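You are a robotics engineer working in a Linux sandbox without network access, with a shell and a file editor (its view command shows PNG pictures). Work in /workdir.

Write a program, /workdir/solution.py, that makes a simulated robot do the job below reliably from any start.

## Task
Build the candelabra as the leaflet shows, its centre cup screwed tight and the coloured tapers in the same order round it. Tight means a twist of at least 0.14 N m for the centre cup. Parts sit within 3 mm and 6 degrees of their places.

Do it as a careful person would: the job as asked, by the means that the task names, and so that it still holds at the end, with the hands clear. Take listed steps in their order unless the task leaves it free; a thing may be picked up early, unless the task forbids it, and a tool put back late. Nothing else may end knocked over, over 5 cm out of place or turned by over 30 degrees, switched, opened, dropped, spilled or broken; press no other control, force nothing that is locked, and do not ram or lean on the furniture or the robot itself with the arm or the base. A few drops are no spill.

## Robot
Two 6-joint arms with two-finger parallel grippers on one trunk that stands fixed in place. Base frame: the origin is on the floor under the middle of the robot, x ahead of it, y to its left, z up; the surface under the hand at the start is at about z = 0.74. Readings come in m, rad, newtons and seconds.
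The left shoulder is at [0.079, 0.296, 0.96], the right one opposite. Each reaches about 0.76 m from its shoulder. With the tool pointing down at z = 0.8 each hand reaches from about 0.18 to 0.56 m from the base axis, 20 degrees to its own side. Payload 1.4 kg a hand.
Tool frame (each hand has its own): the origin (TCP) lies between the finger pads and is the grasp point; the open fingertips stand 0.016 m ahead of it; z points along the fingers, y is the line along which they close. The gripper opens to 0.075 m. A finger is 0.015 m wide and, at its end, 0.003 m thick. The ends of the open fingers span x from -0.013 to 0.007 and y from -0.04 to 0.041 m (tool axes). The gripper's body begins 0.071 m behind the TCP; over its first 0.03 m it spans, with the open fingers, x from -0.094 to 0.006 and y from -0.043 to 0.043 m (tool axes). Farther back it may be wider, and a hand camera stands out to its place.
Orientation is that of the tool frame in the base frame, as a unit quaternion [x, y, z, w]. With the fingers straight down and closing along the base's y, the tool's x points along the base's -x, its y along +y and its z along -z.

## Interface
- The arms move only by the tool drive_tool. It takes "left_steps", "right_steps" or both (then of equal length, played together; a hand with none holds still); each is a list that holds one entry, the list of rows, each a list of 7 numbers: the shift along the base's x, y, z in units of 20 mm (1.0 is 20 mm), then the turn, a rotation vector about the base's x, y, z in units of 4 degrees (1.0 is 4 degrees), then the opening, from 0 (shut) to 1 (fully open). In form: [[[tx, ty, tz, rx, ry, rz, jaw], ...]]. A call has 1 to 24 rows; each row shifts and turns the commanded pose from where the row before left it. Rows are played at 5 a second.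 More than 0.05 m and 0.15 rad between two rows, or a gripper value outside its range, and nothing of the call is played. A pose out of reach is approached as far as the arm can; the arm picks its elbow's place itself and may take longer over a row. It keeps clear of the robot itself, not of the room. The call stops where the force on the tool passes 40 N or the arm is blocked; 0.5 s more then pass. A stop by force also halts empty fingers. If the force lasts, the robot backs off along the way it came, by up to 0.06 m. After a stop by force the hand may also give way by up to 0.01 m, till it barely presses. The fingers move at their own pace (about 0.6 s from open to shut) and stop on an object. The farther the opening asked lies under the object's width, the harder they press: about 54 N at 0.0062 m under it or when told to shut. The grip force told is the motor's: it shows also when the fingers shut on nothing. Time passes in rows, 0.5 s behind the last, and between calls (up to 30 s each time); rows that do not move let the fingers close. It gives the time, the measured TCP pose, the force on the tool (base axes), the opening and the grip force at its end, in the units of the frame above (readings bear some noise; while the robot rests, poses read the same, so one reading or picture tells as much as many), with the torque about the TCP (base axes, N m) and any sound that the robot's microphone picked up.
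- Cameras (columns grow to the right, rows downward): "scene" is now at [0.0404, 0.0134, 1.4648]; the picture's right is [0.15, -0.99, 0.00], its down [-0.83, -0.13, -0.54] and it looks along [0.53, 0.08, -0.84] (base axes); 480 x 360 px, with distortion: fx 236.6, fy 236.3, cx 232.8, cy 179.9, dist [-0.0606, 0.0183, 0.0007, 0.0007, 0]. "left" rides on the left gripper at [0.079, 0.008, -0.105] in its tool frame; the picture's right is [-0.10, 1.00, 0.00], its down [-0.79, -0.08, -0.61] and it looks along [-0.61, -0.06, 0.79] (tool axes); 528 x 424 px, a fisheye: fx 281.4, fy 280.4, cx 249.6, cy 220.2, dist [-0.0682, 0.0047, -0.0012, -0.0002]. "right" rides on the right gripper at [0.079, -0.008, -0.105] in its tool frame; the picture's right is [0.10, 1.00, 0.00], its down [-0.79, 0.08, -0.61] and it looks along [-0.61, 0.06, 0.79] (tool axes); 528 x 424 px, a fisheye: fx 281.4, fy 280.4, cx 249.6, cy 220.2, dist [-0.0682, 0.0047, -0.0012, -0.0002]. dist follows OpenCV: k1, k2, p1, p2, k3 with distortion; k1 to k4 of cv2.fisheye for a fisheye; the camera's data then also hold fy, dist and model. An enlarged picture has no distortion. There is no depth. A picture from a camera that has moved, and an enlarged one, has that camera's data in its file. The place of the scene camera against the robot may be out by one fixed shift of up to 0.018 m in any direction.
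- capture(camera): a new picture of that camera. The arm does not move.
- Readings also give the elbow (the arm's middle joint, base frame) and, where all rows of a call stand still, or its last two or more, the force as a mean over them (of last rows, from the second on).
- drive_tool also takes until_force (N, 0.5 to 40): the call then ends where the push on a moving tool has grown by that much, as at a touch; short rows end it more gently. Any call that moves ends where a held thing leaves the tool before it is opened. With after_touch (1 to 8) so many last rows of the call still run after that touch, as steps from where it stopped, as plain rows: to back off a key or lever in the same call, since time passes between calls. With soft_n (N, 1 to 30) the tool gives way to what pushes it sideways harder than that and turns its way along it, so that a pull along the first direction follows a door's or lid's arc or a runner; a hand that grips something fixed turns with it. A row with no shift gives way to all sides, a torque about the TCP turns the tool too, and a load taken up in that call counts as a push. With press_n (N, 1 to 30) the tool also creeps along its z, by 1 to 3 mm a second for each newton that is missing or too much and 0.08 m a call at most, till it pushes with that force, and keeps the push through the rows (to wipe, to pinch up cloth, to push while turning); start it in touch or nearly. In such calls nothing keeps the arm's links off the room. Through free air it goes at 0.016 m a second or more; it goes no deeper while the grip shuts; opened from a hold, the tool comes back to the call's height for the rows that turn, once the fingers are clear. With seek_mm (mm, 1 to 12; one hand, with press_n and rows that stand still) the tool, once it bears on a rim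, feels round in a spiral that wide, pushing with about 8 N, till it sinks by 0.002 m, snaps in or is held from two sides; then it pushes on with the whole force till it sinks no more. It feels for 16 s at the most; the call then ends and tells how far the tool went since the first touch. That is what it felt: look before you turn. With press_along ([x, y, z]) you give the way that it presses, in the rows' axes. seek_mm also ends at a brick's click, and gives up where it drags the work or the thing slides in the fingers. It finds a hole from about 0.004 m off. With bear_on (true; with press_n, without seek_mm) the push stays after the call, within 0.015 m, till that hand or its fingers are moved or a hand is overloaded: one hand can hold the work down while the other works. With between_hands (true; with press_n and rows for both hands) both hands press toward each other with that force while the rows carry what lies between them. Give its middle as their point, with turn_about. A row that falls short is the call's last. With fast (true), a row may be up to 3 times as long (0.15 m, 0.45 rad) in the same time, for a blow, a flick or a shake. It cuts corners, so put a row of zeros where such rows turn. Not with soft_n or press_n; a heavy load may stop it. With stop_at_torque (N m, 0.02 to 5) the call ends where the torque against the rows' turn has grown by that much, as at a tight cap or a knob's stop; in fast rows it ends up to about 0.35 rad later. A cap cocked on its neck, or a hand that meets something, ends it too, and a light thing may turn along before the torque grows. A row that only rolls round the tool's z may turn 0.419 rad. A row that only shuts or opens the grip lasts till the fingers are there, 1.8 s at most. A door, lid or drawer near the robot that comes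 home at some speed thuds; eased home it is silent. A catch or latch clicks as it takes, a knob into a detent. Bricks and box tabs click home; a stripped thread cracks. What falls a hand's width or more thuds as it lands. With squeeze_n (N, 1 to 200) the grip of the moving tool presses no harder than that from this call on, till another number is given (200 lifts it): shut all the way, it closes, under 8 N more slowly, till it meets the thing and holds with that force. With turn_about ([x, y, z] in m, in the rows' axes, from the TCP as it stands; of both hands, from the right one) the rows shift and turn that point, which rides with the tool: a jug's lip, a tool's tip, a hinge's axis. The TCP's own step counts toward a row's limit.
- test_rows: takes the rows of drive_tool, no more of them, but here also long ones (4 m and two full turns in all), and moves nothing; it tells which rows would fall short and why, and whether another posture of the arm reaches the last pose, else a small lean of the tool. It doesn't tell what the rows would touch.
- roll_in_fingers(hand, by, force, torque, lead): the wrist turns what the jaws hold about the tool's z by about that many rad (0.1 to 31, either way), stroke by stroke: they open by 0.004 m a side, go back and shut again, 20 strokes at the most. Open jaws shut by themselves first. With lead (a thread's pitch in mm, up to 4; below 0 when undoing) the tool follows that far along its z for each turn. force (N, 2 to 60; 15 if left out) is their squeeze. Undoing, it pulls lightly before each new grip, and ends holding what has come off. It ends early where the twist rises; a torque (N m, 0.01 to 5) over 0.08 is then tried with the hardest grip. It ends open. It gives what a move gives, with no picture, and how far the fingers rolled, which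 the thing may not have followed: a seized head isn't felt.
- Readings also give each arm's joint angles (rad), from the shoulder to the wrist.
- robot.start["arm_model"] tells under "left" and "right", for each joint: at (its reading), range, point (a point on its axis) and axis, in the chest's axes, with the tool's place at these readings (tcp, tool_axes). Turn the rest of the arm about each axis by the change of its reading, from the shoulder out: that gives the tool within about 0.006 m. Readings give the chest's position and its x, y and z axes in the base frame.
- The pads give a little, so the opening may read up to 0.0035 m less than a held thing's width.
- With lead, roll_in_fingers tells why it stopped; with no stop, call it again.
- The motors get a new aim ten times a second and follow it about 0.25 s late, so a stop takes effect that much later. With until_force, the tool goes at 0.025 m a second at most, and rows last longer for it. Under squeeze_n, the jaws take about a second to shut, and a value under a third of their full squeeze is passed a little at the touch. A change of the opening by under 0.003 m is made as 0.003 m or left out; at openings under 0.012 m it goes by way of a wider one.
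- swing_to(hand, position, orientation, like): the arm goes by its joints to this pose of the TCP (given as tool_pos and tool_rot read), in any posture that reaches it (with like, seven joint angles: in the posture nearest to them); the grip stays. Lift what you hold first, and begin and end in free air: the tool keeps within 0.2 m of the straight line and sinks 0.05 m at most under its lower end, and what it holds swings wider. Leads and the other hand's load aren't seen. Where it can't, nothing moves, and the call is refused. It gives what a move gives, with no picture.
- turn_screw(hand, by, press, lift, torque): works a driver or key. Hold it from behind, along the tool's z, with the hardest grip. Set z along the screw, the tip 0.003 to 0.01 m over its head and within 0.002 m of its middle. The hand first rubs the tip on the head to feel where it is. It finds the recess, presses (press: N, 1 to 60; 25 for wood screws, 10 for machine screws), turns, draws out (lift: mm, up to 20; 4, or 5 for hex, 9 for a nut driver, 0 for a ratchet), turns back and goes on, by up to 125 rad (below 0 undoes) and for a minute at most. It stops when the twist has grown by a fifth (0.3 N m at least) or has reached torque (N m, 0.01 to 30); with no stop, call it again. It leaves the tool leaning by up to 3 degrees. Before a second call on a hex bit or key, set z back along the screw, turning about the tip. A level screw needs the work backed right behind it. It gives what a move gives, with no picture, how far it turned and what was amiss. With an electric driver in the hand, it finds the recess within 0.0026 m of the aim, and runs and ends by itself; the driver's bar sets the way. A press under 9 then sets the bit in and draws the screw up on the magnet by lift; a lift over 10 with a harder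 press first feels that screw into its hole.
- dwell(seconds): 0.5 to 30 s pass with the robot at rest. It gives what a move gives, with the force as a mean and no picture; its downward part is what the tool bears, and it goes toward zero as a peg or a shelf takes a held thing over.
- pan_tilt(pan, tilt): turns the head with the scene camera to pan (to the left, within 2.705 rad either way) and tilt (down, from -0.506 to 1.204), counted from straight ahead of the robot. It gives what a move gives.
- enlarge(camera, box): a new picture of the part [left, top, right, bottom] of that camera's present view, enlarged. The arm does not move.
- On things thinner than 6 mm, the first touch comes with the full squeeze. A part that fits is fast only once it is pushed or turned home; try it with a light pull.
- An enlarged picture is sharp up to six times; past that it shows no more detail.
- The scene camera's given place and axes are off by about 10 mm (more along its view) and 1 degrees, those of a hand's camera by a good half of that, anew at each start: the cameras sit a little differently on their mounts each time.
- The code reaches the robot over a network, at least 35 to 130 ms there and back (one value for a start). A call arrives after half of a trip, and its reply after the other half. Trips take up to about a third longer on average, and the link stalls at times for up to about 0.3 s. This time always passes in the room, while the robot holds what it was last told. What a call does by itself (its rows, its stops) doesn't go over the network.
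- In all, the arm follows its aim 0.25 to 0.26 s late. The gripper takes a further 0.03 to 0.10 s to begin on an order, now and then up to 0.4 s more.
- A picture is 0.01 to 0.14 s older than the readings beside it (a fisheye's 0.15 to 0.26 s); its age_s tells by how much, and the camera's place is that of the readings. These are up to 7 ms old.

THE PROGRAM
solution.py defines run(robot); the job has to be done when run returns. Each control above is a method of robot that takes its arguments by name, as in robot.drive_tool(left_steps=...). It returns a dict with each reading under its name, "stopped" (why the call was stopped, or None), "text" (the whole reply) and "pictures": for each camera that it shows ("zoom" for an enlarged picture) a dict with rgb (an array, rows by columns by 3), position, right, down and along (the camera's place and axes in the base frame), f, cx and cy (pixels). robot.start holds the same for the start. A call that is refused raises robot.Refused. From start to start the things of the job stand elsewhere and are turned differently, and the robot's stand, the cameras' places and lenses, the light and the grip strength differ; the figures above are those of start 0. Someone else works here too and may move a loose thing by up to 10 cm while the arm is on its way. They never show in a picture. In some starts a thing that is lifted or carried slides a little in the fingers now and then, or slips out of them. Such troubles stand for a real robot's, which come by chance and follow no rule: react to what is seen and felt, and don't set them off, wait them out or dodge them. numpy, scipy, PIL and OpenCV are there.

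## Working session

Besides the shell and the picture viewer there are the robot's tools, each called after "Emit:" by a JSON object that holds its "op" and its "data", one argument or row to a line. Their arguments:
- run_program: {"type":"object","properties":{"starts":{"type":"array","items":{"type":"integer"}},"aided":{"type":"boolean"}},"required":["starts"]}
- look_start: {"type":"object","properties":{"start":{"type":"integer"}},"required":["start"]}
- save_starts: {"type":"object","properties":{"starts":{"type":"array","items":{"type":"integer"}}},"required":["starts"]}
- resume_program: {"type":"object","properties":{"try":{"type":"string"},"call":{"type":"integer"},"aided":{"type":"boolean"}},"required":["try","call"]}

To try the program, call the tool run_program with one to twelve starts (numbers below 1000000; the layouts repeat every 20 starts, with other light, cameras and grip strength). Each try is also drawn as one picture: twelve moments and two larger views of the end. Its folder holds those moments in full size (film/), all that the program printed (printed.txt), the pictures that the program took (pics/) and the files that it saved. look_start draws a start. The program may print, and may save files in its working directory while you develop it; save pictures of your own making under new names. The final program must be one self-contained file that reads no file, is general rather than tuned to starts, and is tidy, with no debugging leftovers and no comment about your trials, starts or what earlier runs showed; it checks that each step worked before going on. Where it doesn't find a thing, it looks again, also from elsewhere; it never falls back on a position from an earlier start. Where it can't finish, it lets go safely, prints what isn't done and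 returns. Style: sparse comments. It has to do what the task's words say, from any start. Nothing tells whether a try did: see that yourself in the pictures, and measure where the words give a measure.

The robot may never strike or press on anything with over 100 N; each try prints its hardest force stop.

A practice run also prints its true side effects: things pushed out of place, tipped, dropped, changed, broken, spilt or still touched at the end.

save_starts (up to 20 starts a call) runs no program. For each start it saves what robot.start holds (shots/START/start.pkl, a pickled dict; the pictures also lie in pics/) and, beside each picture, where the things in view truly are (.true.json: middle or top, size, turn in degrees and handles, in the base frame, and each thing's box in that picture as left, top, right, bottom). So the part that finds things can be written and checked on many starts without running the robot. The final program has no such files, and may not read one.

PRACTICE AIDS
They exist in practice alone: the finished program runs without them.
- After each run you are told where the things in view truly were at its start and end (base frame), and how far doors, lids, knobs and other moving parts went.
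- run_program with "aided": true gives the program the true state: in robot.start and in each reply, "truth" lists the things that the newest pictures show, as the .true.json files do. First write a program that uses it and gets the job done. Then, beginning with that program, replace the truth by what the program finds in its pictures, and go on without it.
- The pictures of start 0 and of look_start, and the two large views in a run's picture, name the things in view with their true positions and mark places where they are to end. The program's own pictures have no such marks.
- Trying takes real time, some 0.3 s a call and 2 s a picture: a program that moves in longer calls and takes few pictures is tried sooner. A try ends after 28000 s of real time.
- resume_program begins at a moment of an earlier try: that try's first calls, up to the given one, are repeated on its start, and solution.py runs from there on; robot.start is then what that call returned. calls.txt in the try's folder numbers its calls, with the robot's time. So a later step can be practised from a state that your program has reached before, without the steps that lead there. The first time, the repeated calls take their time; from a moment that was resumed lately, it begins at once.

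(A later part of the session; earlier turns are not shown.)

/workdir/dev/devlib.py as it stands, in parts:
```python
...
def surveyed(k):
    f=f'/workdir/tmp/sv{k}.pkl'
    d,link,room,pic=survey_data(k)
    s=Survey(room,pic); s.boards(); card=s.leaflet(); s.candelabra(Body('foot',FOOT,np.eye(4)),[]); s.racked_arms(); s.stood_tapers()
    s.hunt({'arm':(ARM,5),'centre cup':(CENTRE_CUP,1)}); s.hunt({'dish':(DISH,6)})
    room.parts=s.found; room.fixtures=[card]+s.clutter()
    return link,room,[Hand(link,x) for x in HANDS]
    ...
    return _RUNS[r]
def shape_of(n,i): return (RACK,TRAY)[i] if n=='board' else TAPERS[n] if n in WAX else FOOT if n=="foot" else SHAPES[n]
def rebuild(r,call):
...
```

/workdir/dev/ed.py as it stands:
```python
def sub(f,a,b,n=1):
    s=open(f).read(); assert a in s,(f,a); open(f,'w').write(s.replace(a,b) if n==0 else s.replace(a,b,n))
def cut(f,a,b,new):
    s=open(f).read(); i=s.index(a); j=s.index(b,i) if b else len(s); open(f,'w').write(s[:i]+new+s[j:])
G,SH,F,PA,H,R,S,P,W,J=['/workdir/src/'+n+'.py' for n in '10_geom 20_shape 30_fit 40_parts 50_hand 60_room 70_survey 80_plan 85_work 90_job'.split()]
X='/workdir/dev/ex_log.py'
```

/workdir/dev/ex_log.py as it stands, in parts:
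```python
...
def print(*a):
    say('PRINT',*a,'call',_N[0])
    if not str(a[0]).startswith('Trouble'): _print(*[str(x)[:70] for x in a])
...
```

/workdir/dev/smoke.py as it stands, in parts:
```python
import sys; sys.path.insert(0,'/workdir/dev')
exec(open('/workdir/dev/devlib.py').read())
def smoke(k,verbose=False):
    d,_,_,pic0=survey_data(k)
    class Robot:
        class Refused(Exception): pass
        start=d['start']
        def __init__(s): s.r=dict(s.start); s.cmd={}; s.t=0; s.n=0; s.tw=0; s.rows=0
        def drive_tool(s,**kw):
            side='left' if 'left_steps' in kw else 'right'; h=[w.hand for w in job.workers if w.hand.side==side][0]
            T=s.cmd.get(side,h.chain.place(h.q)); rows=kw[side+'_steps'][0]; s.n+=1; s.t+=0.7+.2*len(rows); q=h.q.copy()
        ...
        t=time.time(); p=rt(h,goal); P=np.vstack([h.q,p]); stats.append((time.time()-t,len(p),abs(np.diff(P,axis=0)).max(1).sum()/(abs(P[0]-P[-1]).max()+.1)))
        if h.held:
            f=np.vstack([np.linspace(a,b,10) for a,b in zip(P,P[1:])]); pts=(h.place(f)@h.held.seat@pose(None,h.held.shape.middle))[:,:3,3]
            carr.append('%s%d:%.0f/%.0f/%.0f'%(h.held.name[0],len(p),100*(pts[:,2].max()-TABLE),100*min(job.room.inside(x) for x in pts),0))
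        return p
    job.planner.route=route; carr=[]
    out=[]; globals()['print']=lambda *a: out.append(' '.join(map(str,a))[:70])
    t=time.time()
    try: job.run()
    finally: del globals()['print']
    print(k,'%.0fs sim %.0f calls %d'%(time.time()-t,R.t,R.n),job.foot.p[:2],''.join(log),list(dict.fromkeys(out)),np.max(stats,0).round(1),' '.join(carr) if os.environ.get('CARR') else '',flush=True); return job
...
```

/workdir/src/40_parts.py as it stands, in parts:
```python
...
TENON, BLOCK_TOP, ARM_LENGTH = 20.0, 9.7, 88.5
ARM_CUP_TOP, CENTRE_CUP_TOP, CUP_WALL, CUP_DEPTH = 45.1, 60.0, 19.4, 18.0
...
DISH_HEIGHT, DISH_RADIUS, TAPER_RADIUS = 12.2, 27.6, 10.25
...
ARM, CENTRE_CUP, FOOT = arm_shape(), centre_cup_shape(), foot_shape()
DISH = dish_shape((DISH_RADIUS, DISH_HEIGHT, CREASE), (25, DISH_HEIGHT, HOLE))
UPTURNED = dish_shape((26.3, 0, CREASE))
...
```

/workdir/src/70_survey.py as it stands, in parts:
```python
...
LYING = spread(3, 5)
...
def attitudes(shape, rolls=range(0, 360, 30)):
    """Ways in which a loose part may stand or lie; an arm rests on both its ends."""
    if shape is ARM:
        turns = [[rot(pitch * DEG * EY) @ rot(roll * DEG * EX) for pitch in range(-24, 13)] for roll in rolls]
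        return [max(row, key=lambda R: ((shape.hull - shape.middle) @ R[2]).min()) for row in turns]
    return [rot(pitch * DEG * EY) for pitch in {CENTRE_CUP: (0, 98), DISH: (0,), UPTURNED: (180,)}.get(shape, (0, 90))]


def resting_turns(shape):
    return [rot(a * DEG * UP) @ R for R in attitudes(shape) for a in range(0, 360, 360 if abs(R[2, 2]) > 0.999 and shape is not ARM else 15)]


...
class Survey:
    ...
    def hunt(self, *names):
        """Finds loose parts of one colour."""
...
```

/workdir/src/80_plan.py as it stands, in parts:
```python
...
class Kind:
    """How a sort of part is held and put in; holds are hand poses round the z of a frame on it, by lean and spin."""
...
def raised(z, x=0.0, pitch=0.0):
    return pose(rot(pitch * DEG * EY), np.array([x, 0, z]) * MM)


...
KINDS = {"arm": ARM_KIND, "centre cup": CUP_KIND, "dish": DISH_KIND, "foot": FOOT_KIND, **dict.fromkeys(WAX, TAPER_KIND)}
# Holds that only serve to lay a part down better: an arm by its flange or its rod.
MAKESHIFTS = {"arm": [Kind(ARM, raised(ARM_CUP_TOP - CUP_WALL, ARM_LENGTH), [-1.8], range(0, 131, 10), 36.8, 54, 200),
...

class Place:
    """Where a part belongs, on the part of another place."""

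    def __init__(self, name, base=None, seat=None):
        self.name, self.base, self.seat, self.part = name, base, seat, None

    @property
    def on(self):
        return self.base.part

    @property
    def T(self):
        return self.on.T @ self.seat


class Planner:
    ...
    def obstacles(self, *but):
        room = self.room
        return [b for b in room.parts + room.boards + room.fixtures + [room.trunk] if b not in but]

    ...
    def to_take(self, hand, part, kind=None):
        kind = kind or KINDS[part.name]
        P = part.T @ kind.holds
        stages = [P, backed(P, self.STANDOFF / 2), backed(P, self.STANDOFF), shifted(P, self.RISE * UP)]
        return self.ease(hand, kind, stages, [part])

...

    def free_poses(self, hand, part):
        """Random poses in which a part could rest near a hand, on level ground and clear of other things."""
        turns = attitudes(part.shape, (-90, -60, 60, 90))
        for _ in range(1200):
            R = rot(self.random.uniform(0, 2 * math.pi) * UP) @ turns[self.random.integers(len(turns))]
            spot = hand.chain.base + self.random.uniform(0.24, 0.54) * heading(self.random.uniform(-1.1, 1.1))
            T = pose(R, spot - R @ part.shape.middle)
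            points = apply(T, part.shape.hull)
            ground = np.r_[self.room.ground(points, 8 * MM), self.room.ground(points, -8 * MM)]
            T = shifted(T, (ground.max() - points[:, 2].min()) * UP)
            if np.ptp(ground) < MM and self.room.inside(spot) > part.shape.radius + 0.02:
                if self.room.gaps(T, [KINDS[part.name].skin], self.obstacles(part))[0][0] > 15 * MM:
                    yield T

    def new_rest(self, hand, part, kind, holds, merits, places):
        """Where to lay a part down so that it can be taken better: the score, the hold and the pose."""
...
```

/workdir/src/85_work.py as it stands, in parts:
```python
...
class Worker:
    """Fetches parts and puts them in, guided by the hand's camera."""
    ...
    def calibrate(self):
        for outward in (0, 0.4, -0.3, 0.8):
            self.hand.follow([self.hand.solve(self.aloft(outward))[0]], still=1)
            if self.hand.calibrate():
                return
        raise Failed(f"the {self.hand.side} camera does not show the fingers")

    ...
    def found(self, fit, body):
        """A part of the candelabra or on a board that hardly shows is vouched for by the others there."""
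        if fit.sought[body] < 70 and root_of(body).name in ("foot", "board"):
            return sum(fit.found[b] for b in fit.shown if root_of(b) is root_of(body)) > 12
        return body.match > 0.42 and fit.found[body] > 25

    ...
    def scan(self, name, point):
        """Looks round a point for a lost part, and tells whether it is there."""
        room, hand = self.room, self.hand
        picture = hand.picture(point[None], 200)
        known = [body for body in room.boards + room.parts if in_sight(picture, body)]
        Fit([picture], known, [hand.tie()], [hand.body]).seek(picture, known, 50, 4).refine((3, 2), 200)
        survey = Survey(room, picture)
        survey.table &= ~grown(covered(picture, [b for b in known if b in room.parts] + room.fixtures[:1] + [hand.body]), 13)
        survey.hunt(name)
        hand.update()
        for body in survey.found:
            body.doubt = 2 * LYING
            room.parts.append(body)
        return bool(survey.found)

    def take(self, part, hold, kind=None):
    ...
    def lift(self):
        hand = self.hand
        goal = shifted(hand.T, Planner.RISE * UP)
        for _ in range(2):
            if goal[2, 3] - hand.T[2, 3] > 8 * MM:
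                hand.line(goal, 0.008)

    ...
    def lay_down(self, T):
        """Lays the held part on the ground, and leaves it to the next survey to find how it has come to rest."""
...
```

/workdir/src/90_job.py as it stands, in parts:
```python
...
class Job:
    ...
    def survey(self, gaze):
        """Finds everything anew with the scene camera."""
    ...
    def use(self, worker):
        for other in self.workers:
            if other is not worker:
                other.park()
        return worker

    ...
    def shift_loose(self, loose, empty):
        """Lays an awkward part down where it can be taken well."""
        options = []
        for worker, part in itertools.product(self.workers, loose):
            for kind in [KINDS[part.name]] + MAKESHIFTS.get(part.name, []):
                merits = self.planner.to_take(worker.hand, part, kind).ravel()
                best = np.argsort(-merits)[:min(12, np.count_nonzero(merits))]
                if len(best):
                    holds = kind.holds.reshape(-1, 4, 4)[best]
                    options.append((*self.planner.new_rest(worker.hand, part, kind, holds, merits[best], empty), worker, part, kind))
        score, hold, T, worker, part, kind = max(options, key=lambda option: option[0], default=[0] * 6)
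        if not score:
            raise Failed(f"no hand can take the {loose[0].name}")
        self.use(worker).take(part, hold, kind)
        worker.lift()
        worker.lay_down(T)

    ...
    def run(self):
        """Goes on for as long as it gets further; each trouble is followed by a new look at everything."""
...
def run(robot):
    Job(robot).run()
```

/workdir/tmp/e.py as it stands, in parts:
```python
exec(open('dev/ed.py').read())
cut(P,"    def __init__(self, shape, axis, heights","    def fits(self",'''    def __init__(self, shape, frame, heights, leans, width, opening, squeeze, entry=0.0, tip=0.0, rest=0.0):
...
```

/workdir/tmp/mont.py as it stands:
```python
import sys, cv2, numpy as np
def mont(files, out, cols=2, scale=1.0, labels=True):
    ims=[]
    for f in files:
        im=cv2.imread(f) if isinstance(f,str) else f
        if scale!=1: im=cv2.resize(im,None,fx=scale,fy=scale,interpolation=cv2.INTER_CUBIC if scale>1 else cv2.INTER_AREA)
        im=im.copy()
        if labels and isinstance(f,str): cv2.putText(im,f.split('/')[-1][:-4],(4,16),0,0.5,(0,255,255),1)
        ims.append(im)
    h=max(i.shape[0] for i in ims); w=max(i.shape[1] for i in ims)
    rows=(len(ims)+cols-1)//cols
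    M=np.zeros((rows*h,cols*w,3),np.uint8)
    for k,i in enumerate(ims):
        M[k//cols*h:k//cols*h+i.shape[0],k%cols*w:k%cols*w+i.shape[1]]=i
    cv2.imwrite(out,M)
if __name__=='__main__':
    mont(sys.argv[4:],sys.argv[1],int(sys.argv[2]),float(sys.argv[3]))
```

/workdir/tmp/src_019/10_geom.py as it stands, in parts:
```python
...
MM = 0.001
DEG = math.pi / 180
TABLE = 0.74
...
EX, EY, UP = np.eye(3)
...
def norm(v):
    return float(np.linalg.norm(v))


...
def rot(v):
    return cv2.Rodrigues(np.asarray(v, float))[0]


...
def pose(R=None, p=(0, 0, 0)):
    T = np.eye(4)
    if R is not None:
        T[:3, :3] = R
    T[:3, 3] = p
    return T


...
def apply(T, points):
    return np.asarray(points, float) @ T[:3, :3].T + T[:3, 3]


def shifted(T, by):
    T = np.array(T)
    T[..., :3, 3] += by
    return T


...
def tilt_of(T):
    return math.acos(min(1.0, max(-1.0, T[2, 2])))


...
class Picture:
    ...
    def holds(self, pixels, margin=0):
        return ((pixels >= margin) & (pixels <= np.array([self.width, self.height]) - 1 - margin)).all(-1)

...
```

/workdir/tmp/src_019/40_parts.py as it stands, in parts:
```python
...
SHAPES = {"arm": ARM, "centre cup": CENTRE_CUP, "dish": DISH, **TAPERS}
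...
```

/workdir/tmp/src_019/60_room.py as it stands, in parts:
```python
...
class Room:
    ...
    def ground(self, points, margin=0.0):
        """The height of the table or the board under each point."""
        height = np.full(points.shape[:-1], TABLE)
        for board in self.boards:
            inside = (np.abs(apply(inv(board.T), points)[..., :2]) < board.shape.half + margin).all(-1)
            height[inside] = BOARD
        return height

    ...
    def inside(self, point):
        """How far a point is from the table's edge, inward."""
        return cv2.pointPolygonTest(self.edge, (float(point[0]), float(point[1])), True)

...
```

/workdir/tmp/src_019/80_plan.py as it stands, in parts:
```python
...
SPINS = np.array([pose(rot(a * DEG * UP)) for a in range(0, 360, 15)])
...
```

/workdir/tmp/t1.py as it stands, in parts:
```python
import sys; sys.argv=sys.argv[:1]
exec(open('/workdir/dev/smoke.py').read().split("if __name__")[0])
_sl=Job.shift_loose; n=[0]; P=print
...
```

```bash
cd /workdir && python3 - <<'E'
exec(open('dev/ed.py').read())
sub(S," and shape is not ARM else 15"," else 15")
sub(W,"        for body in survey.found:\n            body.doubt = 2 * LYING","        for body in survey.found[:1]:\n            body.doubt = 2 * LYING")
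sub('dev/devlib.py',"else SHAPES[n]","else {'arm':ARM,'centre cup':CENTRE_CUP,'dish':DISH}[n]")
s=open('dev/devlib.py').read(); print(s[s.index("s.hunt({'arm'")-200:s.index("s.hunt({'arm'")+300])
cut(P,"# Holds that only serve","\n\nclass Place:",'''# Holds that only serve to lay a part down better: an arm by its flange or its rod, a dish from its underside.
MAKESHIFTS = {ARM: [Kind(ARM, raised(ARM_CUP_TOP - CUP_WALL, ARM_LENGTH), [-1.8], range(0, 131, 10), 36.8, 54, 200),
                    Kind(ARM, raised(-0.8, 44, 106.5), [0, 13], range(60, 121, 10), 7, 20, 200)],
              UPTURNED: [Kind(UPTURNED, raised(DISH_HEIGHT, 0, 180), [8.5], [45], 55, 73, 25)]}
''')
sub(J,"MAKESHIFTS.get(part.name, [])","MAKESHIFTS.get(part.shape, [])")
cut(P,"    def free_poses(self","            spot = hand.chain.base",'''    def free_poses(self, hand, part):
        """Random poses in which a part could be let go near a hand, over level ground and clear of other things."""
        turns, fall = attitudes(part.shape, (-90, -60, 60, 90)), 0
        if part.shape is UPTURNED:
            # Held on edge and tipped a little farther, it falls over onto its underside.
            turns, fall = rot(77 * DEG * EY) @ SPINS[:, :3, :3], 19 * MM
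        for _ in range(1200):
            R = rot(self.random.uniform(0, 2 * math.pi) * UP) @ turns[self.random.integers(len(turns))]
''')
sub(P,"T = shifted(T, (ground.max() - points[:, 2].min()) * UP)","T = shifted(T, (ground.max() + fall - points[:, 2].min()) * UP)")
E
sed -n 40,80p dev/devlib.py
```

```text
=f'/workdir/tmp/sv{k}.pkl'
    d,link,room,pic=survey_data(k)
    s=Survey(room,pic); s.boards(); card=s.leaflet(); s.candelabra(Body('foot',FOOT,np.eye(4)),[]); s.racked_arms(); s.stood_tapers()
    s.hunt({'arm':(ARM,5),'centre cup':(CENTRE_CUP,1)}); s.hunt({'dish':(DISH,6)})
    room.parts=s.found; room.fixtures=[card]+s.clutter()
    return link,room,[Hand(link,x) for x in HANDS]
def rundir(r): return sorted(glob.glob(f'/workdir/runs/{r}*'),key=len)[0]
def load_pic(f):
    j=json.load(open(f
        for i in r: M[y:y+i.shape[0],x:x+i.shape[1]]=i; x+=i.shape[1]
        y+=max(i.shape[0] for i in r)
    cv2.imwrite(out,M)
import json
def truth(k): return json.load(open(glob.glob(f'/workdir/shots/{k%20}/pics/*scene.true.json')[0]))['things']
def survey_data(k):
    d=pickle.load(open(f'/workdir/runs/007_start{k}/survey.pkl','rb'))
    class R: start=d['start']
    link=Link(R); room=Room(link); m=d['mosaic']; room.head.T=m['T'].copy(); room.stated=m['T'].copy()
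    m={**m,'rgb':np.clip(m['rgb']*colour_gain(d['whole'][0]),0,255).astype(np.uint8)}
    return d,link,room,Picture(m,room.head,np.eye(4))
K12=[2,3,4,5,8,9,10,13,14,16,17,19]
def surveyed(k):
    f=f'/workdir/tmp/sv{k}.pkl'
    d,link,room,pic=survey_data(k)
    s=Survey(room,pic); s.boards(); card=s.leaflet(); s.candelabra(Body('foot',FOOT,np.eye(4)),[]); s.racked_arms(); s.stood_tapers()
    s.hunt({'arm':(ARM,5),'centre cup':(CENTRE_CUP,1)}); s.hunt({'dish':(DISH,6)})
    room.parts=s.found; room.fixtures=[card]+s.clutter()
    return link,room,[Hand(link,x) for x in HANDS]
def rundir(r): return sorted(glob.glob(f'/workdir/runs/{r}*'),key=len)[0]
def load_pic(f):
    j=json.load(open(f[:-4]+'.json')); j=j.get('camera_data',j); return {**j,'rgb':cv2.imread(f)[...,::-1].copy()}
_LAST=[None]; _grade=Fit.grade
def _g(self): _grade(self); _LAST[0]=self
Fit.grade=_g
_RUNS={}
def run_data(r):
    if r not in _RUNS:
        d=rundir(r); D=pickle.load(open(d+'/looks.pkl','rb')); D['zooms']=dict(zip([i+1 for i,c in enumerate(D['calls']) if c[0]=='enlarge'],sorted(glob.glob(d+'/pics/*zoom.png'),key=lambda f:int(os.path.basename(f).split('_')[0])))); _RUNS[r]=D
    return _RUNS[r]
def shape_of(n,i): return (RACK,TRAY)[i] if n=='board' else TAPERS[n] if n in WAX else FOOT if n=="foot" else {'arm':ARM,'centre cup':CENTRE_CUP,'dish':DISH}[n]
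def rebuild(r,call):
    D=run_data(r); rec=[x for x in D['looks'] if x['call']==call][0]
    class R: start=D['start']
    link=Link(R); room=Room(link); h=Hand(link,rec['side'])
    B=[Body(n,shape_of(n,i),T.copy(),db,None,None if seat is None else seat.copy()) for i,(n,T,db,on,seat) in enumerate(rec['state'])]
    for b,s in zip(B,rec['state']):
        b.on=None if s[3] in (None,-2) else (B+[h.body])[s[3]]
        if b.on is h.body: h.held=b
    room.boards,room.parts=B[:2],B[2:]; h.joints=lambda:rec['q']; h.q=rec['q']; link.readings[h.side+'_gripper_width']=rec['width']; h.update()
    h.error,h.doubt,h.view.mount,h.body.T=rec['error'].copy(),rec['doubt'].copy(),rec['mount'],rec['T0'].copy()
```

```bash
cd /workdir && python3 - <<'E'
exec(open('dev/ed.py').read())
sub('dev/devlib.py',"s.hunt({'arm':(ARM,5),'centre cup':(CENTRE_CUP,1)}); s.hunt({'dish':(DISH,6)})","s.hunt('arm','centre cup'); s.hunt('dish')")
sub(P,"180), [8.5], [45]","180), [9], [45]")
open('dev/ex_flip.py','w').write('''
def _flip_run(self):
    for w in self.workers: w.calibrate()
    g=self.GAZES[0]; self.survey(g)
    K=Kind(DISH, raised(0), [10.5], [45], 55, 73, 25); fp=self.planner.free_poses
    def tipped(hand,part):
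        for T in fp(hand,part):
            for _ in range(2):
                R=rot(self.planner.random.uniform(0,6.3)*UP)@rot(113*DEG*EY)@SPINS[self.planner.random.integers(24),:3,:3]
                U=pose(R,apply(T,DISH.middle)-R@DISH.middle); yield shifted(U,(T[2,3]+.034-apply(U,DISH.hull)[:,2].min())*UP)
    done=[]
    for n in range(3):
        try:
            opts=[]; self.planner.free_poses=tipped
            for w in self.workers:
                for part in self.room.parts:
                    if part.shape is DISH and all(norm((part.p-p)[:2])>.07 for p in done):
                        m=self.planner.to_take(w.hand,part,K).ravel(); opts.append((m.max(),w,part,m))
            _,w,part,m=max(opts,key=lambda o:o[0]); best=np.argsort(-m)[:min(12,np.count_nonzero(m))]
            sc,hold,T=self.planner.new_rest(w.hand,part,K,K.holds.reshape(-1,4,4)[best],m[best],[])
            say('INVERT',sc,None if T is None else T[:3,3])
            if sc:
                self.use(w).take(part,hold,K); w.lift(); w.lay_down(T); done.append(T[:3,3])
            self.survey(g)
        except Failed as e: print('Trouble',e); self.survey(g)
        say('DISHES',[(b.shape is UPTURNED,_f(b.p,3),round(b.match,2)) for b in self.room.parts if b.name=='dish'])
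    self.planner.free_poses=fp
    for n in range(3):
        try:
            up=[b for b in self.room.parts if b.shape is UPTURNED]
            if not up: break
            self.shift_loose(up[:1],[]); self.survey(g)
        except Failed as e: print('Trouble',e); self.survey(g)
        say('DISHES',[(b.shape is UPTURNED,_f(b.p,3),round(b.match,2)) for b in self.room.parts if b.name=='dish'])
Job.run=_flip_run
''')
s=open('dev/smoke.py').read()
s=s.replace("    try: job.run()","    if pre: pre(job)\n    try: job.run()").replace("def smoke(k,verbose=False)","def smoke(k,pre=None)")
open('dev/smoke.py','w').write(s)
E
cat > tmp/t_flip.py <<'E'
exec(open('/workdir/dev/smoke.py').read().split("if __name__")[0])
def say(*a): sys.stdout.write(' '.join(map(str,a))+'\n')
def _f(v,n=1): return '['+' '.join('%.*f'%(n,x) for x in np.ravel(v))+']'
exec(open('/workdir/dev/ex_flip.py').read())
ld=Worker.lay_down
def lay(self,T):
    p=self.hand.held; ld(self,T); say('  laid, tool tilt',180-tilt_of(self.hand.T)/DEG)
    m=apply(T,DISH.middle)
    if p.shape is DISH: p.shape=UPTURNED; p.T=pose(rot(math.pi*EY),(m[0],m[1],TABLE+.0122))
    else: p.shape=DISH; p.T=pose(None,(m[0],m[1],TABLE))
Worker.lay_down=lay
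for k in sys.argv[1:]: smoke(int(k))
E
python3 tmp/t_flip.py 2 > tmp/o1 2>&1 & python3 tmp/t_flip.py 3; wait; cat tmp/o1
```

```text
INVERT 0.41932442427013267 [ 0.3105 -0.4395  0.804 ]
  laid, tool tilt 68.00989683475795
DISHES [(True, '[0.307 -0.444 0.752]', np.float64(0.72)), (True, '[0.352 -0.131 0.759]', np.float64(0.72)), (False, '[0.350 -0.258 0.748]', np.float64(0.72)), (False, '[0.451 -0.394 0.746]', np.float64(0.6)), (False, '[0.435 -0.264 0.747]', np.float64(0.68)), (False, '[0.441 -0.179 0.747]', np.float64(0.67))]
INVERT 0.32450333276665577 [0.378  0.5236 0.804 ]
  laid, tool tilt 68.00982488711026
DISHES [(True, '[0.307 -0.444 0.752]', np.float64(0.72)), (True, '[0.352 -0.131 0.759]', np.float64(0.72)), (True, '[0.373 0.527 0.752]', np.float64(0.72)), (False, '[0.451 -0.394 0.746]', np.float64(0.6)), (False, '[0.435 -0.264 0.747]', np.float64(0.68)), (False, '[0.441 -0.179 0.747]', np.float64(0.67))]
INVERT 0.22225306827561536 [0.4491 0.6259 0.8039]
  laid, tool tilt 68.00146686372561
DISHES [(True, '[0.307 -0.444 0.752]', np.float64(0.72)), (True, '[0.352 -0.131 0.759]', np.float64(0.72)), (True, '[0.373 0.527 0.752]', np.float64(0.72)), (False, '[0.451 -0.394 0.746]', np.float64(0.6)), (False, '[0.435 -0.264 0.747]', np.float64(0.68)), (True, '[0.444 0.629 0.752]', np.float64(0.67))]
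  laid, tool tilt 58.04764456559464
DISHES [(False, '[0.418 -0.342 0.740]', np.float64(0.72)), (True, '[0.352 -0.131 0.759]', np.float64(0.72)), (True, '[0.373 0.527 0.752]', np.float64(0.72)), (False, '[0.451 -0.394 0.746]', np.float64(0.6)), (False, '[0.435 -0.264 0.747]', np.float64(0.68)), (True, '[0.444 0.629 0.752]', np.float64(0.67))]
  laid, tool tilt 58.01061413560318
DISHES [(False, '[0.418 -0.342 0.740]', np.float64(0.72)), (False, '[0.380 -0.257 0.740]', np.float64(0.72)), (True, '[0.373 0.527 0.752]', np.float64(0.72)), (False, '[0.451 -0.394 0.746]', np.float64(0.6)), (False, '[0.435 -0.264 0.747]', np.float64(0.68)), (True, '[0.444 0.629 0.752]', np.float64(0.67))]
  laid, tool tilt 58.01442798722836
DISHES [(False, '[0.418 -0.342 0.740]', np.float64(0.72)), (False, '[0.380 -0.257 0.740]', np.float64(0.72)), (False, '[0.366 0.556 0.740]', np.float64(0.72)), (False, '[0.451 -0.394 0.746]', np.float64(0.6)), (False, '[0.435 -0.264 0.747]', np.float64(0.68)), (True, '[0.444 0.629 0.752]', np.float64(0.67))]
3 30s sim 203 calls 95 [0.5322 0.0848] ~~~~~~ [] [1.5 3.  1.4] 
INVERT 0.27845602385738843 [ 0.5087 -0.5126  0.804 ]
  laid, tool tilt 68.02839678500521
DISHES [(True, '[0.504 -0.516 0.752]', np.float64(0.63)), (False, '[0.382 -0.246 0.747]', np.float64(0.7)), (False, '[0.402 -0.121 0.747]', np.float64(0.69)), (False, '[0.478 -0.304 0.747]', np.float64(0.71)), (False, '[0.479 -0.219 0.747]', np.float64(0.69)), (False, '[0.481 -0.134 0.747]', np.float64(0.69))]
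INVERT 0.39006950965075554 [ 0.3683 -0.4771  0.804 ]
  laid, tool tilt 67.99994029103676
DISHES [(True, '[0.504 -0.516 0.752]', np.float64(0.63)), (True, '[0.364 -0.481 0.752]', np.float64(0.7)), (False, '[0.402 -0.121 0.747]', np.float64(0.69)), (False, '[0.478 -0.304 0.747]', np.float64(0.71)), (False, '[0.479 -0.219 0.747]', np.float64(0.69)), (False, '[0.481 -0.134 0.747]', np.float64(0.69))]
INVERT 0.34216378797047686 [0.4003 0.2385 0.804 ]
  laid, tool tilt 68.01127020309067
DISHES [(True, '[0.504 -0.516 0.752]', np.float64(0.63)), (True, '[0.364 -0.481 0.752]', np.float64(0.7)), (True, '[0.398 0.233 0.752]', np.float64(0.69)), (False, '[0.478 -0.304 0.747]', np.float64(0.71)), (False, '[0.479 -0.219 0.747]', np.float64(0.69)), (False, '[0.481 -0.134 0.747]', np.float64(0.69))]
  laid, tool tilt 58.01781571734817
DISHES [(False, '[0.422 -0.289 0.740]', np.float64(0.63)), (True, '[0.364 -0.481 0.752]', np.float64(0.7)), (True, '[0.398 0.233 0.752]', np.float64(0.69)), (False, '[0.478 -0.304 0.747]', np.float64(0.71)), (False, '[0.479 -0.219 0.747]', np.float64(0.69)), (False, '[0.481 -0.134 0.747]', np.float64(0.69))]
  laid, tool tilt 57.99719617938368
DISHES [(False, '[0.422 -0.289 0.740]', np.float64(0.63)), (False, '[0.350 -0.398 0.740]', np.float64(0.7)), (True, '[0.398 0.233 0.752]', np.float64(0.69)), (False, '[0.478 -0.304 0.747]', np.float64(0.71)), (False, '[0.479 -0.219 0.747]', np.float64(0.69)), (False, '[0.481 -0.134 0.747]', np.float64(0.69))]
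  laid, tool tilt 58.020344478387074
DISHES [(False, '[0.422 -0.289 0.740]', np.float64(0.63)), (False, '[0.350 -0.398 0.740]', np.float64(0.7)), (False, '[0.375 0.571 0.740]', np.float64(0.69)), (False, '[0.478 -0.304 0.747]', np.float64(0.71)), (False, '[0.479 -0.219 0.747]', np.float64(0.69)), (False, '[0.481 -0.134 0.747]', np.float64(0.69))]
2 29s sim 192 calls 92 [0.5012 0.0465] ~~~~~~ [] [0.9 3.  1.7] 
```

```bash
cd /workdir && python3 - <<'E'
exec(open('dev/ed.py').read())
sub(P,"self.room.inside(spot) > part.shape.radius + 0.02:","self.room.inside(spot) > part.shape.radius + 0.02 + 3 * fall:")
sub(P,"self.obstacles(part))[0][0] > 15 * MM:","self.obstacles(part), 0.05)[0][0] > 15 * MM + fall:")
E
cat dev/build.py; python3 dev/build.py dev/ex_log.py dev/ex_flip.py; python3 dev/svtest.py 019
```

```text
import glob,sys
src=[open(f).read().strip('\n') for f in sorted(glob.glob('/workdir/src/*.py'))]
extra=[open(f).read() for f in sys.argv[1:]]
open('/workdir/solution.py','w').write('\n\n\n'.join(src+extra)+'\n')
CARD ('019_start52', 0) [ 0.76  -0.066  0.74 ] 3 0.422
CARD ('019_start55', 0) [0.644 0.067 0.74 ] -10 0.424
CARD ('019_start57', 0) [ 0.669 -0.001  0.74 ] 1 0.424
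CARD ('019_start58', 0) [ 0.793 -0.062  0.74 ] 9 0.424
CARD ('019_start59', 0) [0.715 0.129 0.74 ] -9 0.427
38 surveys
('019_start53', 0) miss {'card': array([0.64, 0.18, 0.74])} members 0/0 6s
('019_start53', 1) miss {'arm': -1} members 3/3 7s
('019_start54', 5) miss {'arm': 1} members 4/4 4s
('019_start54', 11) miss {'arm': 1} members 4/4 4s
('019_start54', 17) miss {'arm': 1} members 4/4 5s
('019_start58', 5) miss {'dish': 1} members 11/11 4s
('019_start58', 10) miss {'dish': 1} members 11/11 4s
('019_start58', 15) miss {'dish': 1} members 11/11 4s
('019_start66', 0) miss {'card': array([0.69, 0.17, 0.74])} members 0/0 3s
```

Emit:
{"op": "run_program", "data": {
  "starts": [42,43,1047,5]
}}

```text
start 42: the program ran to its end; ended at 195 s after 119 calls; force stops 0; side effects: none; picture: runs/023_start42/film.png
truly, at the start (base frame, m): candelabra foot middle [0.497, 0.048, 0.794], turned 27.0 degrees; candelabra arm middle [0.366, 0.442, 0.78], turned 90.0 degrees; candelabra arm middle [0.417, 0.443, 0.78], turned 90.0 degrees; candelabra arm middle [0.47, 0.443, 0.78], turned 90.0 degrees; candelabra arm middle [0.521, 0.443, 0.78], turned 90.0 degrees; candelabra arm middle [0.626, 0.385, 0.759], turned 100.0 degrees; drip dish middle [0.398, -0.119, 0.754], turned 98.0 degrees; blue taper middle [0.61, -0.22, 0.807], turned -91.0 degrees; drip dish middle [0.377, -0.244, 0.754], turned -50.0 degrees; teal taper middle [0.551, -0.151, 0.807], turned -91.0 degrees; drip dish middle [0.389, -0.35, 0.752], turned 20.0 degrees; yellow taper middle [0.608, -0.288, 0.807], turned -91.0 degrees; drip dish middle [0.477, -0.132, 0.754], turned -91.0 degrees; orange taper middle [0.548, -0.287, 0.807], turned -91.0 degrees; drip dish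 middle [0.475, -0.217, 0.754], turned -91.0 degrees; pink taper middle [0.611, -0.152, 0.807], turned -91.0 degrees
truly, at the end (base frame, m): candelabra foot middle [0.497, 0.048, 0.794], turned 27.0 degrees; candelabra arm middle [0.366, 0.442, 0.78], turned 90.0 degrees; candelabra arm middle [0.417, 0.443, 0.78], turned 90.0 degrees; candelabra arm middle [0.47, 0.443, 0.78], turned 90.0 degrees; candelabra arm middle [0.521, 0.443, 0.78], turned 90.0 degrees; candelabra arm middle [0.626, 0.385, 0.759], turned 100.0 degrees; drip dish middle [0.398, -0.119, 0.754], turned 98.0 degrees; blue taper middle [0.61, -0.22, 0.807], turned -91.0 degrees; drip dish middle [0.403, 0.629, 0.746], turned -13.0 degrees; teal taper middle [0.551, -0.151, 0.807], turned -91.0 degrees; drip dish middle [0.403, -0.417, 0.746], turned -37.0 degrees; yellow taper middle [0.608, -0.288, 0.807], turned -91.0 degrees; drip dish middle [0.477, -0.132, 0.754], turned -91.0 degrees; orange taper middle [0.548, -0.287, 0.807], turned -91.0 degrees; drip dish middle [0.475, -0.217, 0.754], turned -91.0 degrees; pink taper middle [0.611, -0.152, 0.807], turned -91.0 degrees

start 43: the program ran to its end; ended at 194 s after 113 calls; force stops 0; side effects: none; picture: runs/023_start43/film.png
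truly, at the start (base frame, m): candelabra foot middle [0.516, 0.082, 0.794], turned -45.0 degrees; candelabra arm middle [0.341, 0.357, 0.78], turned 90.0 degrees; candelabra arm middle [0.393, 0.357, 0.78], turned 90.0 degrees; candelabra arm middle [0.445, 0.357, 0.78], turned 90.0 degrees; candelabra arm middle [0.497, 0.357, 0.78], turned 90.0 degrees; candelabra arm middle [0.603, 0.405, 0.765], turned -83.0 degrees; drip dish middle [0.341, -0.136, 0.754], turned -5.0 degrees; blue taper middle [0.558, -0.276, 0.807], turned -93.0 degrees; drip dish middle [0.338, -0.263, 0.754], turned -93.0 degrees; teal taper middle [0.502, -0.205, 0.807], turned -93.0 degrees; drip dish middle [0.333, -0.348, 0.754], turned -93.0 degrees; yellow taper middle [0.554, -0.344, 0.807], turned -93.0 degrees; drip dish middle [0.428, -0.183, 0.754], turned -93.0 degrees; orange taper middle [0.494, -0.341, 0.807], turned -93.0 degrees; drip dish middle [0.423, -0.268, 0.754], turned -93.0 degrees; pink taper middle [0.562, -0.208, 0.807], turned -93.0 degrees
truly, at the end (base frame, m): candelabra foot middle [0.516, 0.082, 0.794], turned -45.0 degrees; candelabra arm middle [0.341, 0.357, 0.78], turned 90.0 degrees; candelabra arm middle [0.393, 0.357, 0.78], turned 90.0 degrees; candelabra arm middle [0.445, 0.357, 0.78], turned 90.0 degrees; candelabra arm middle [0.497, 0.357, 0.78], turned 90.0 degrees; candelabra arm middle [0.603, 0.405, 0.765], turned -83.0 degrees; drip dish middle [0.341, -0.136, 0.754], turned -5.0 degrees; blue taper middle [0.558, -0.276, 0.807], turned -93.0 degrees; drip dish middle [0.339, -0.266, 0.754], turned -92.0 degrees; teal taper middle [0.502, -0.205, 0.807], turned -93.0 degrees; drip dish middle [0.387, -0.515, 0.746], turned -98.0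 degrees; yellow taper middle [0.554, -0.344, 0.807], turned -93.0 degrees; drip dish middle [0.29, 0.494, 0.746], turned -48.0 degrees; orange taper middle [0.494, -0.341, 0.807], turned -93.0 degrees; drip dish middle [0.328, -0.513, 0.746], turned 153.0 degrees; pink taper middle [0.562, -0.208, 0.807], turned -93.0 degrees

start 1047: the program ran to its end; ended at 192 s after 115 calls; force stops 0; side effects: none; picture: runs/023_start1047/film.png
truly, at the start (base frame, m): candelabra foot middle [0.49, 0.117, 0.794], turned 33.0 degrees; candelabra arm middle [0.278, 0.438, 0.753], turned 71.0 degrees; candelabra arm middle [0.418, 0.438, 0.78], turned 100.0 degrees; candelabra arm middle [0.469, 0.447, 0.78], turned 100.0 degrees; candelabra arm middle [0.521, 0.456, 0.78], turned 100.0 degrees; candelabra arm middle [0.572, 0.465, 0.78], turned 100.0 degrees; drip dish middle [0.333, -0.083, 0.753], turned 152.0 degrees; blue taper middle [0.558, -0.22, 0.807], turned -92.0 degrees; drip dish middle [0.34, -0.18, 0.754], turned -94.0 degrees; teal taper middle [0.5, -0.15, 0.807], turned -92.0 degrees; drip dish middle [0.548, -0.347, 0.754], turned 73.0 degrees; yellow taper middle [0.555, -0.287, 0.807], turned -92.0 degrees; drip dish middle [0.47, -0.094, 0.754], turned 172.0 degrees; orange taper middle [0.495, -0.286, 0.807], turned -92.0 degrees; drip dish middle [0.423, -0.215, 0.754], turned -92.0 degrees; pink taper middle [0.56, -0.152, 0.807], turned -92.0 degrees
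truly, at the end (base frame, m): candelabra foot middle [0.49, 0.117, 0.794], turned 33.0 degrees; candelabra arm middle [0.278, 0.438, 0.753], turned 71.0 degrees; candelabra arm middle [0.418, 0.438, 0.78], turned 100.0 degrees; candelabra arm middle [0.469, 0.447, 0.78], turned 100.0 degrees; candelabra arm middle [0.521, 0.456, 0.78], turned 100.0 degrees; candelabra arm middle [0.572, 0.465, 0.78], turned 100.0 degrees; drip dish middle [0.333, -0.083, 0.753], turned 152.0 degrees; blue taper middle [0.558, -0.22, 0.807], turned -92.0 degrees; drip dish middle [0.34, -0.18, 0.754], turned -94.0 degrees; teal taper middle [0.5, -0.15, 0.807], turned -92.0 degrees; drip dish middle [0.548, -0.347, 0.754], turned 73.0 degrees; yellow taper middle [0.555, -0.287, 0.807], turned -92.0 degrees; drip dish middle [0.313, 0.596, 0.746], turned 94.0 degrees; orange taper middle [0.495, -0.286, 0.807], turned -92.0 degrees; drip dish middle [0.329, -0.539, 0.746], turned 145.0 degrees; pink taper middle [0.56, -0.152, 0.807], turned -92.0 degrees

start 5: the program ran to its end; ended at 136 s after 95 calls; force stops 0; side effects: cand dish5 is still touched; picture: runs/023_start5/film.png
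truly, at the start (base frame, m): candelabra foot middle [0.459, 0.15, 0.794], turned -16.0 degrees; candelabra arm middle [0.335, 0.514, 0.78], turned 91.0 degrees; candelabra arm middle [0.527, 0.339, 0.759], turned 117.0 degrees; candelabra arm middle [0.439, 0.516, 0.78], turned 91.0 degrees; candelabra arm middle [0.491, 0.517, 0.78], turned 91.0 degrees; candelabra arm middle [0.543, 0.517, 0.78], turned 91.0 degrees; drip dish middle [0.334, 0.003, 0.754], turned -64.0 degrees; blue taper middle [0.56, -0.115, 0.807], turned -90.0 degrees; drip dish middle [0.329, -0.085, 0.754], turned 90.0 degrees; teal taper middle [0.5, -0.047, 0.807], turned -90.0 degrees; drip dish middle [0.34, -0.2, 0.754], turned -90.0 degrees; yellow taper middle [0.56, -0.183, 0.807], turned -90.0 degrees; drip dish middle [0.425, -0.03, 0.754], turned -90.0 degrees; orange taper middle [0.5, -0.183, 0.807], turned -90.0 degrees; drip dish middle [0.425, -0.115, 0.754], turned -90.0 degrees; pink taper middle [0.56, -0.047, 0.807], turned -90.0 degrees
truly, at the end (base frame, m): candelabra foot middle [0.459, 0.15, 0.794], turned -16.0 degrees; candelabra arm middle [0.322, 0.56, 0.78], turned 81.0 degrees; candelabra arm middle [0.515, 0.344, 0.759], turned 132.0 degrees; candelabra arm middle [0.426, 0.544, 0.78], turned 81.0 degrees; candelabra arm middle [0.477, 0.536, 0.78], turned 81.0 degrees; candelabra arm middle [0.528, 0.528, 0.78], turned 81.0 degrees; drip dish middle [0.32, 0.237, 0.746], turned -85.0 degrees; blue taper middle [0.56, -0.115, 0.807], turned -90.0 degrees; drip dish middle [0.329, -0.085, 0.754], turned 90.0 degrees; teal taper middle [0.5, -0.047, 0.807], turned -90.0 degrees; drip dish middle [0.34, -0.2, 0.754], turned -90.0 degrees; yellow taper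 middle [0.56, -0.183, 0.807], turned -90.0 degrees; drip dish middle [0.425, -0.03, 0.754], turned -90.0 degrees; orange taper middle [0.5, -0.183, 0.807], turned -90.0 degrees; drip dish middle [0.425, -0.115, 0.754], turned -90.0 degrees; pink taper middle [0.56, -0.047, 0.807], turned -90.0 degrees
```

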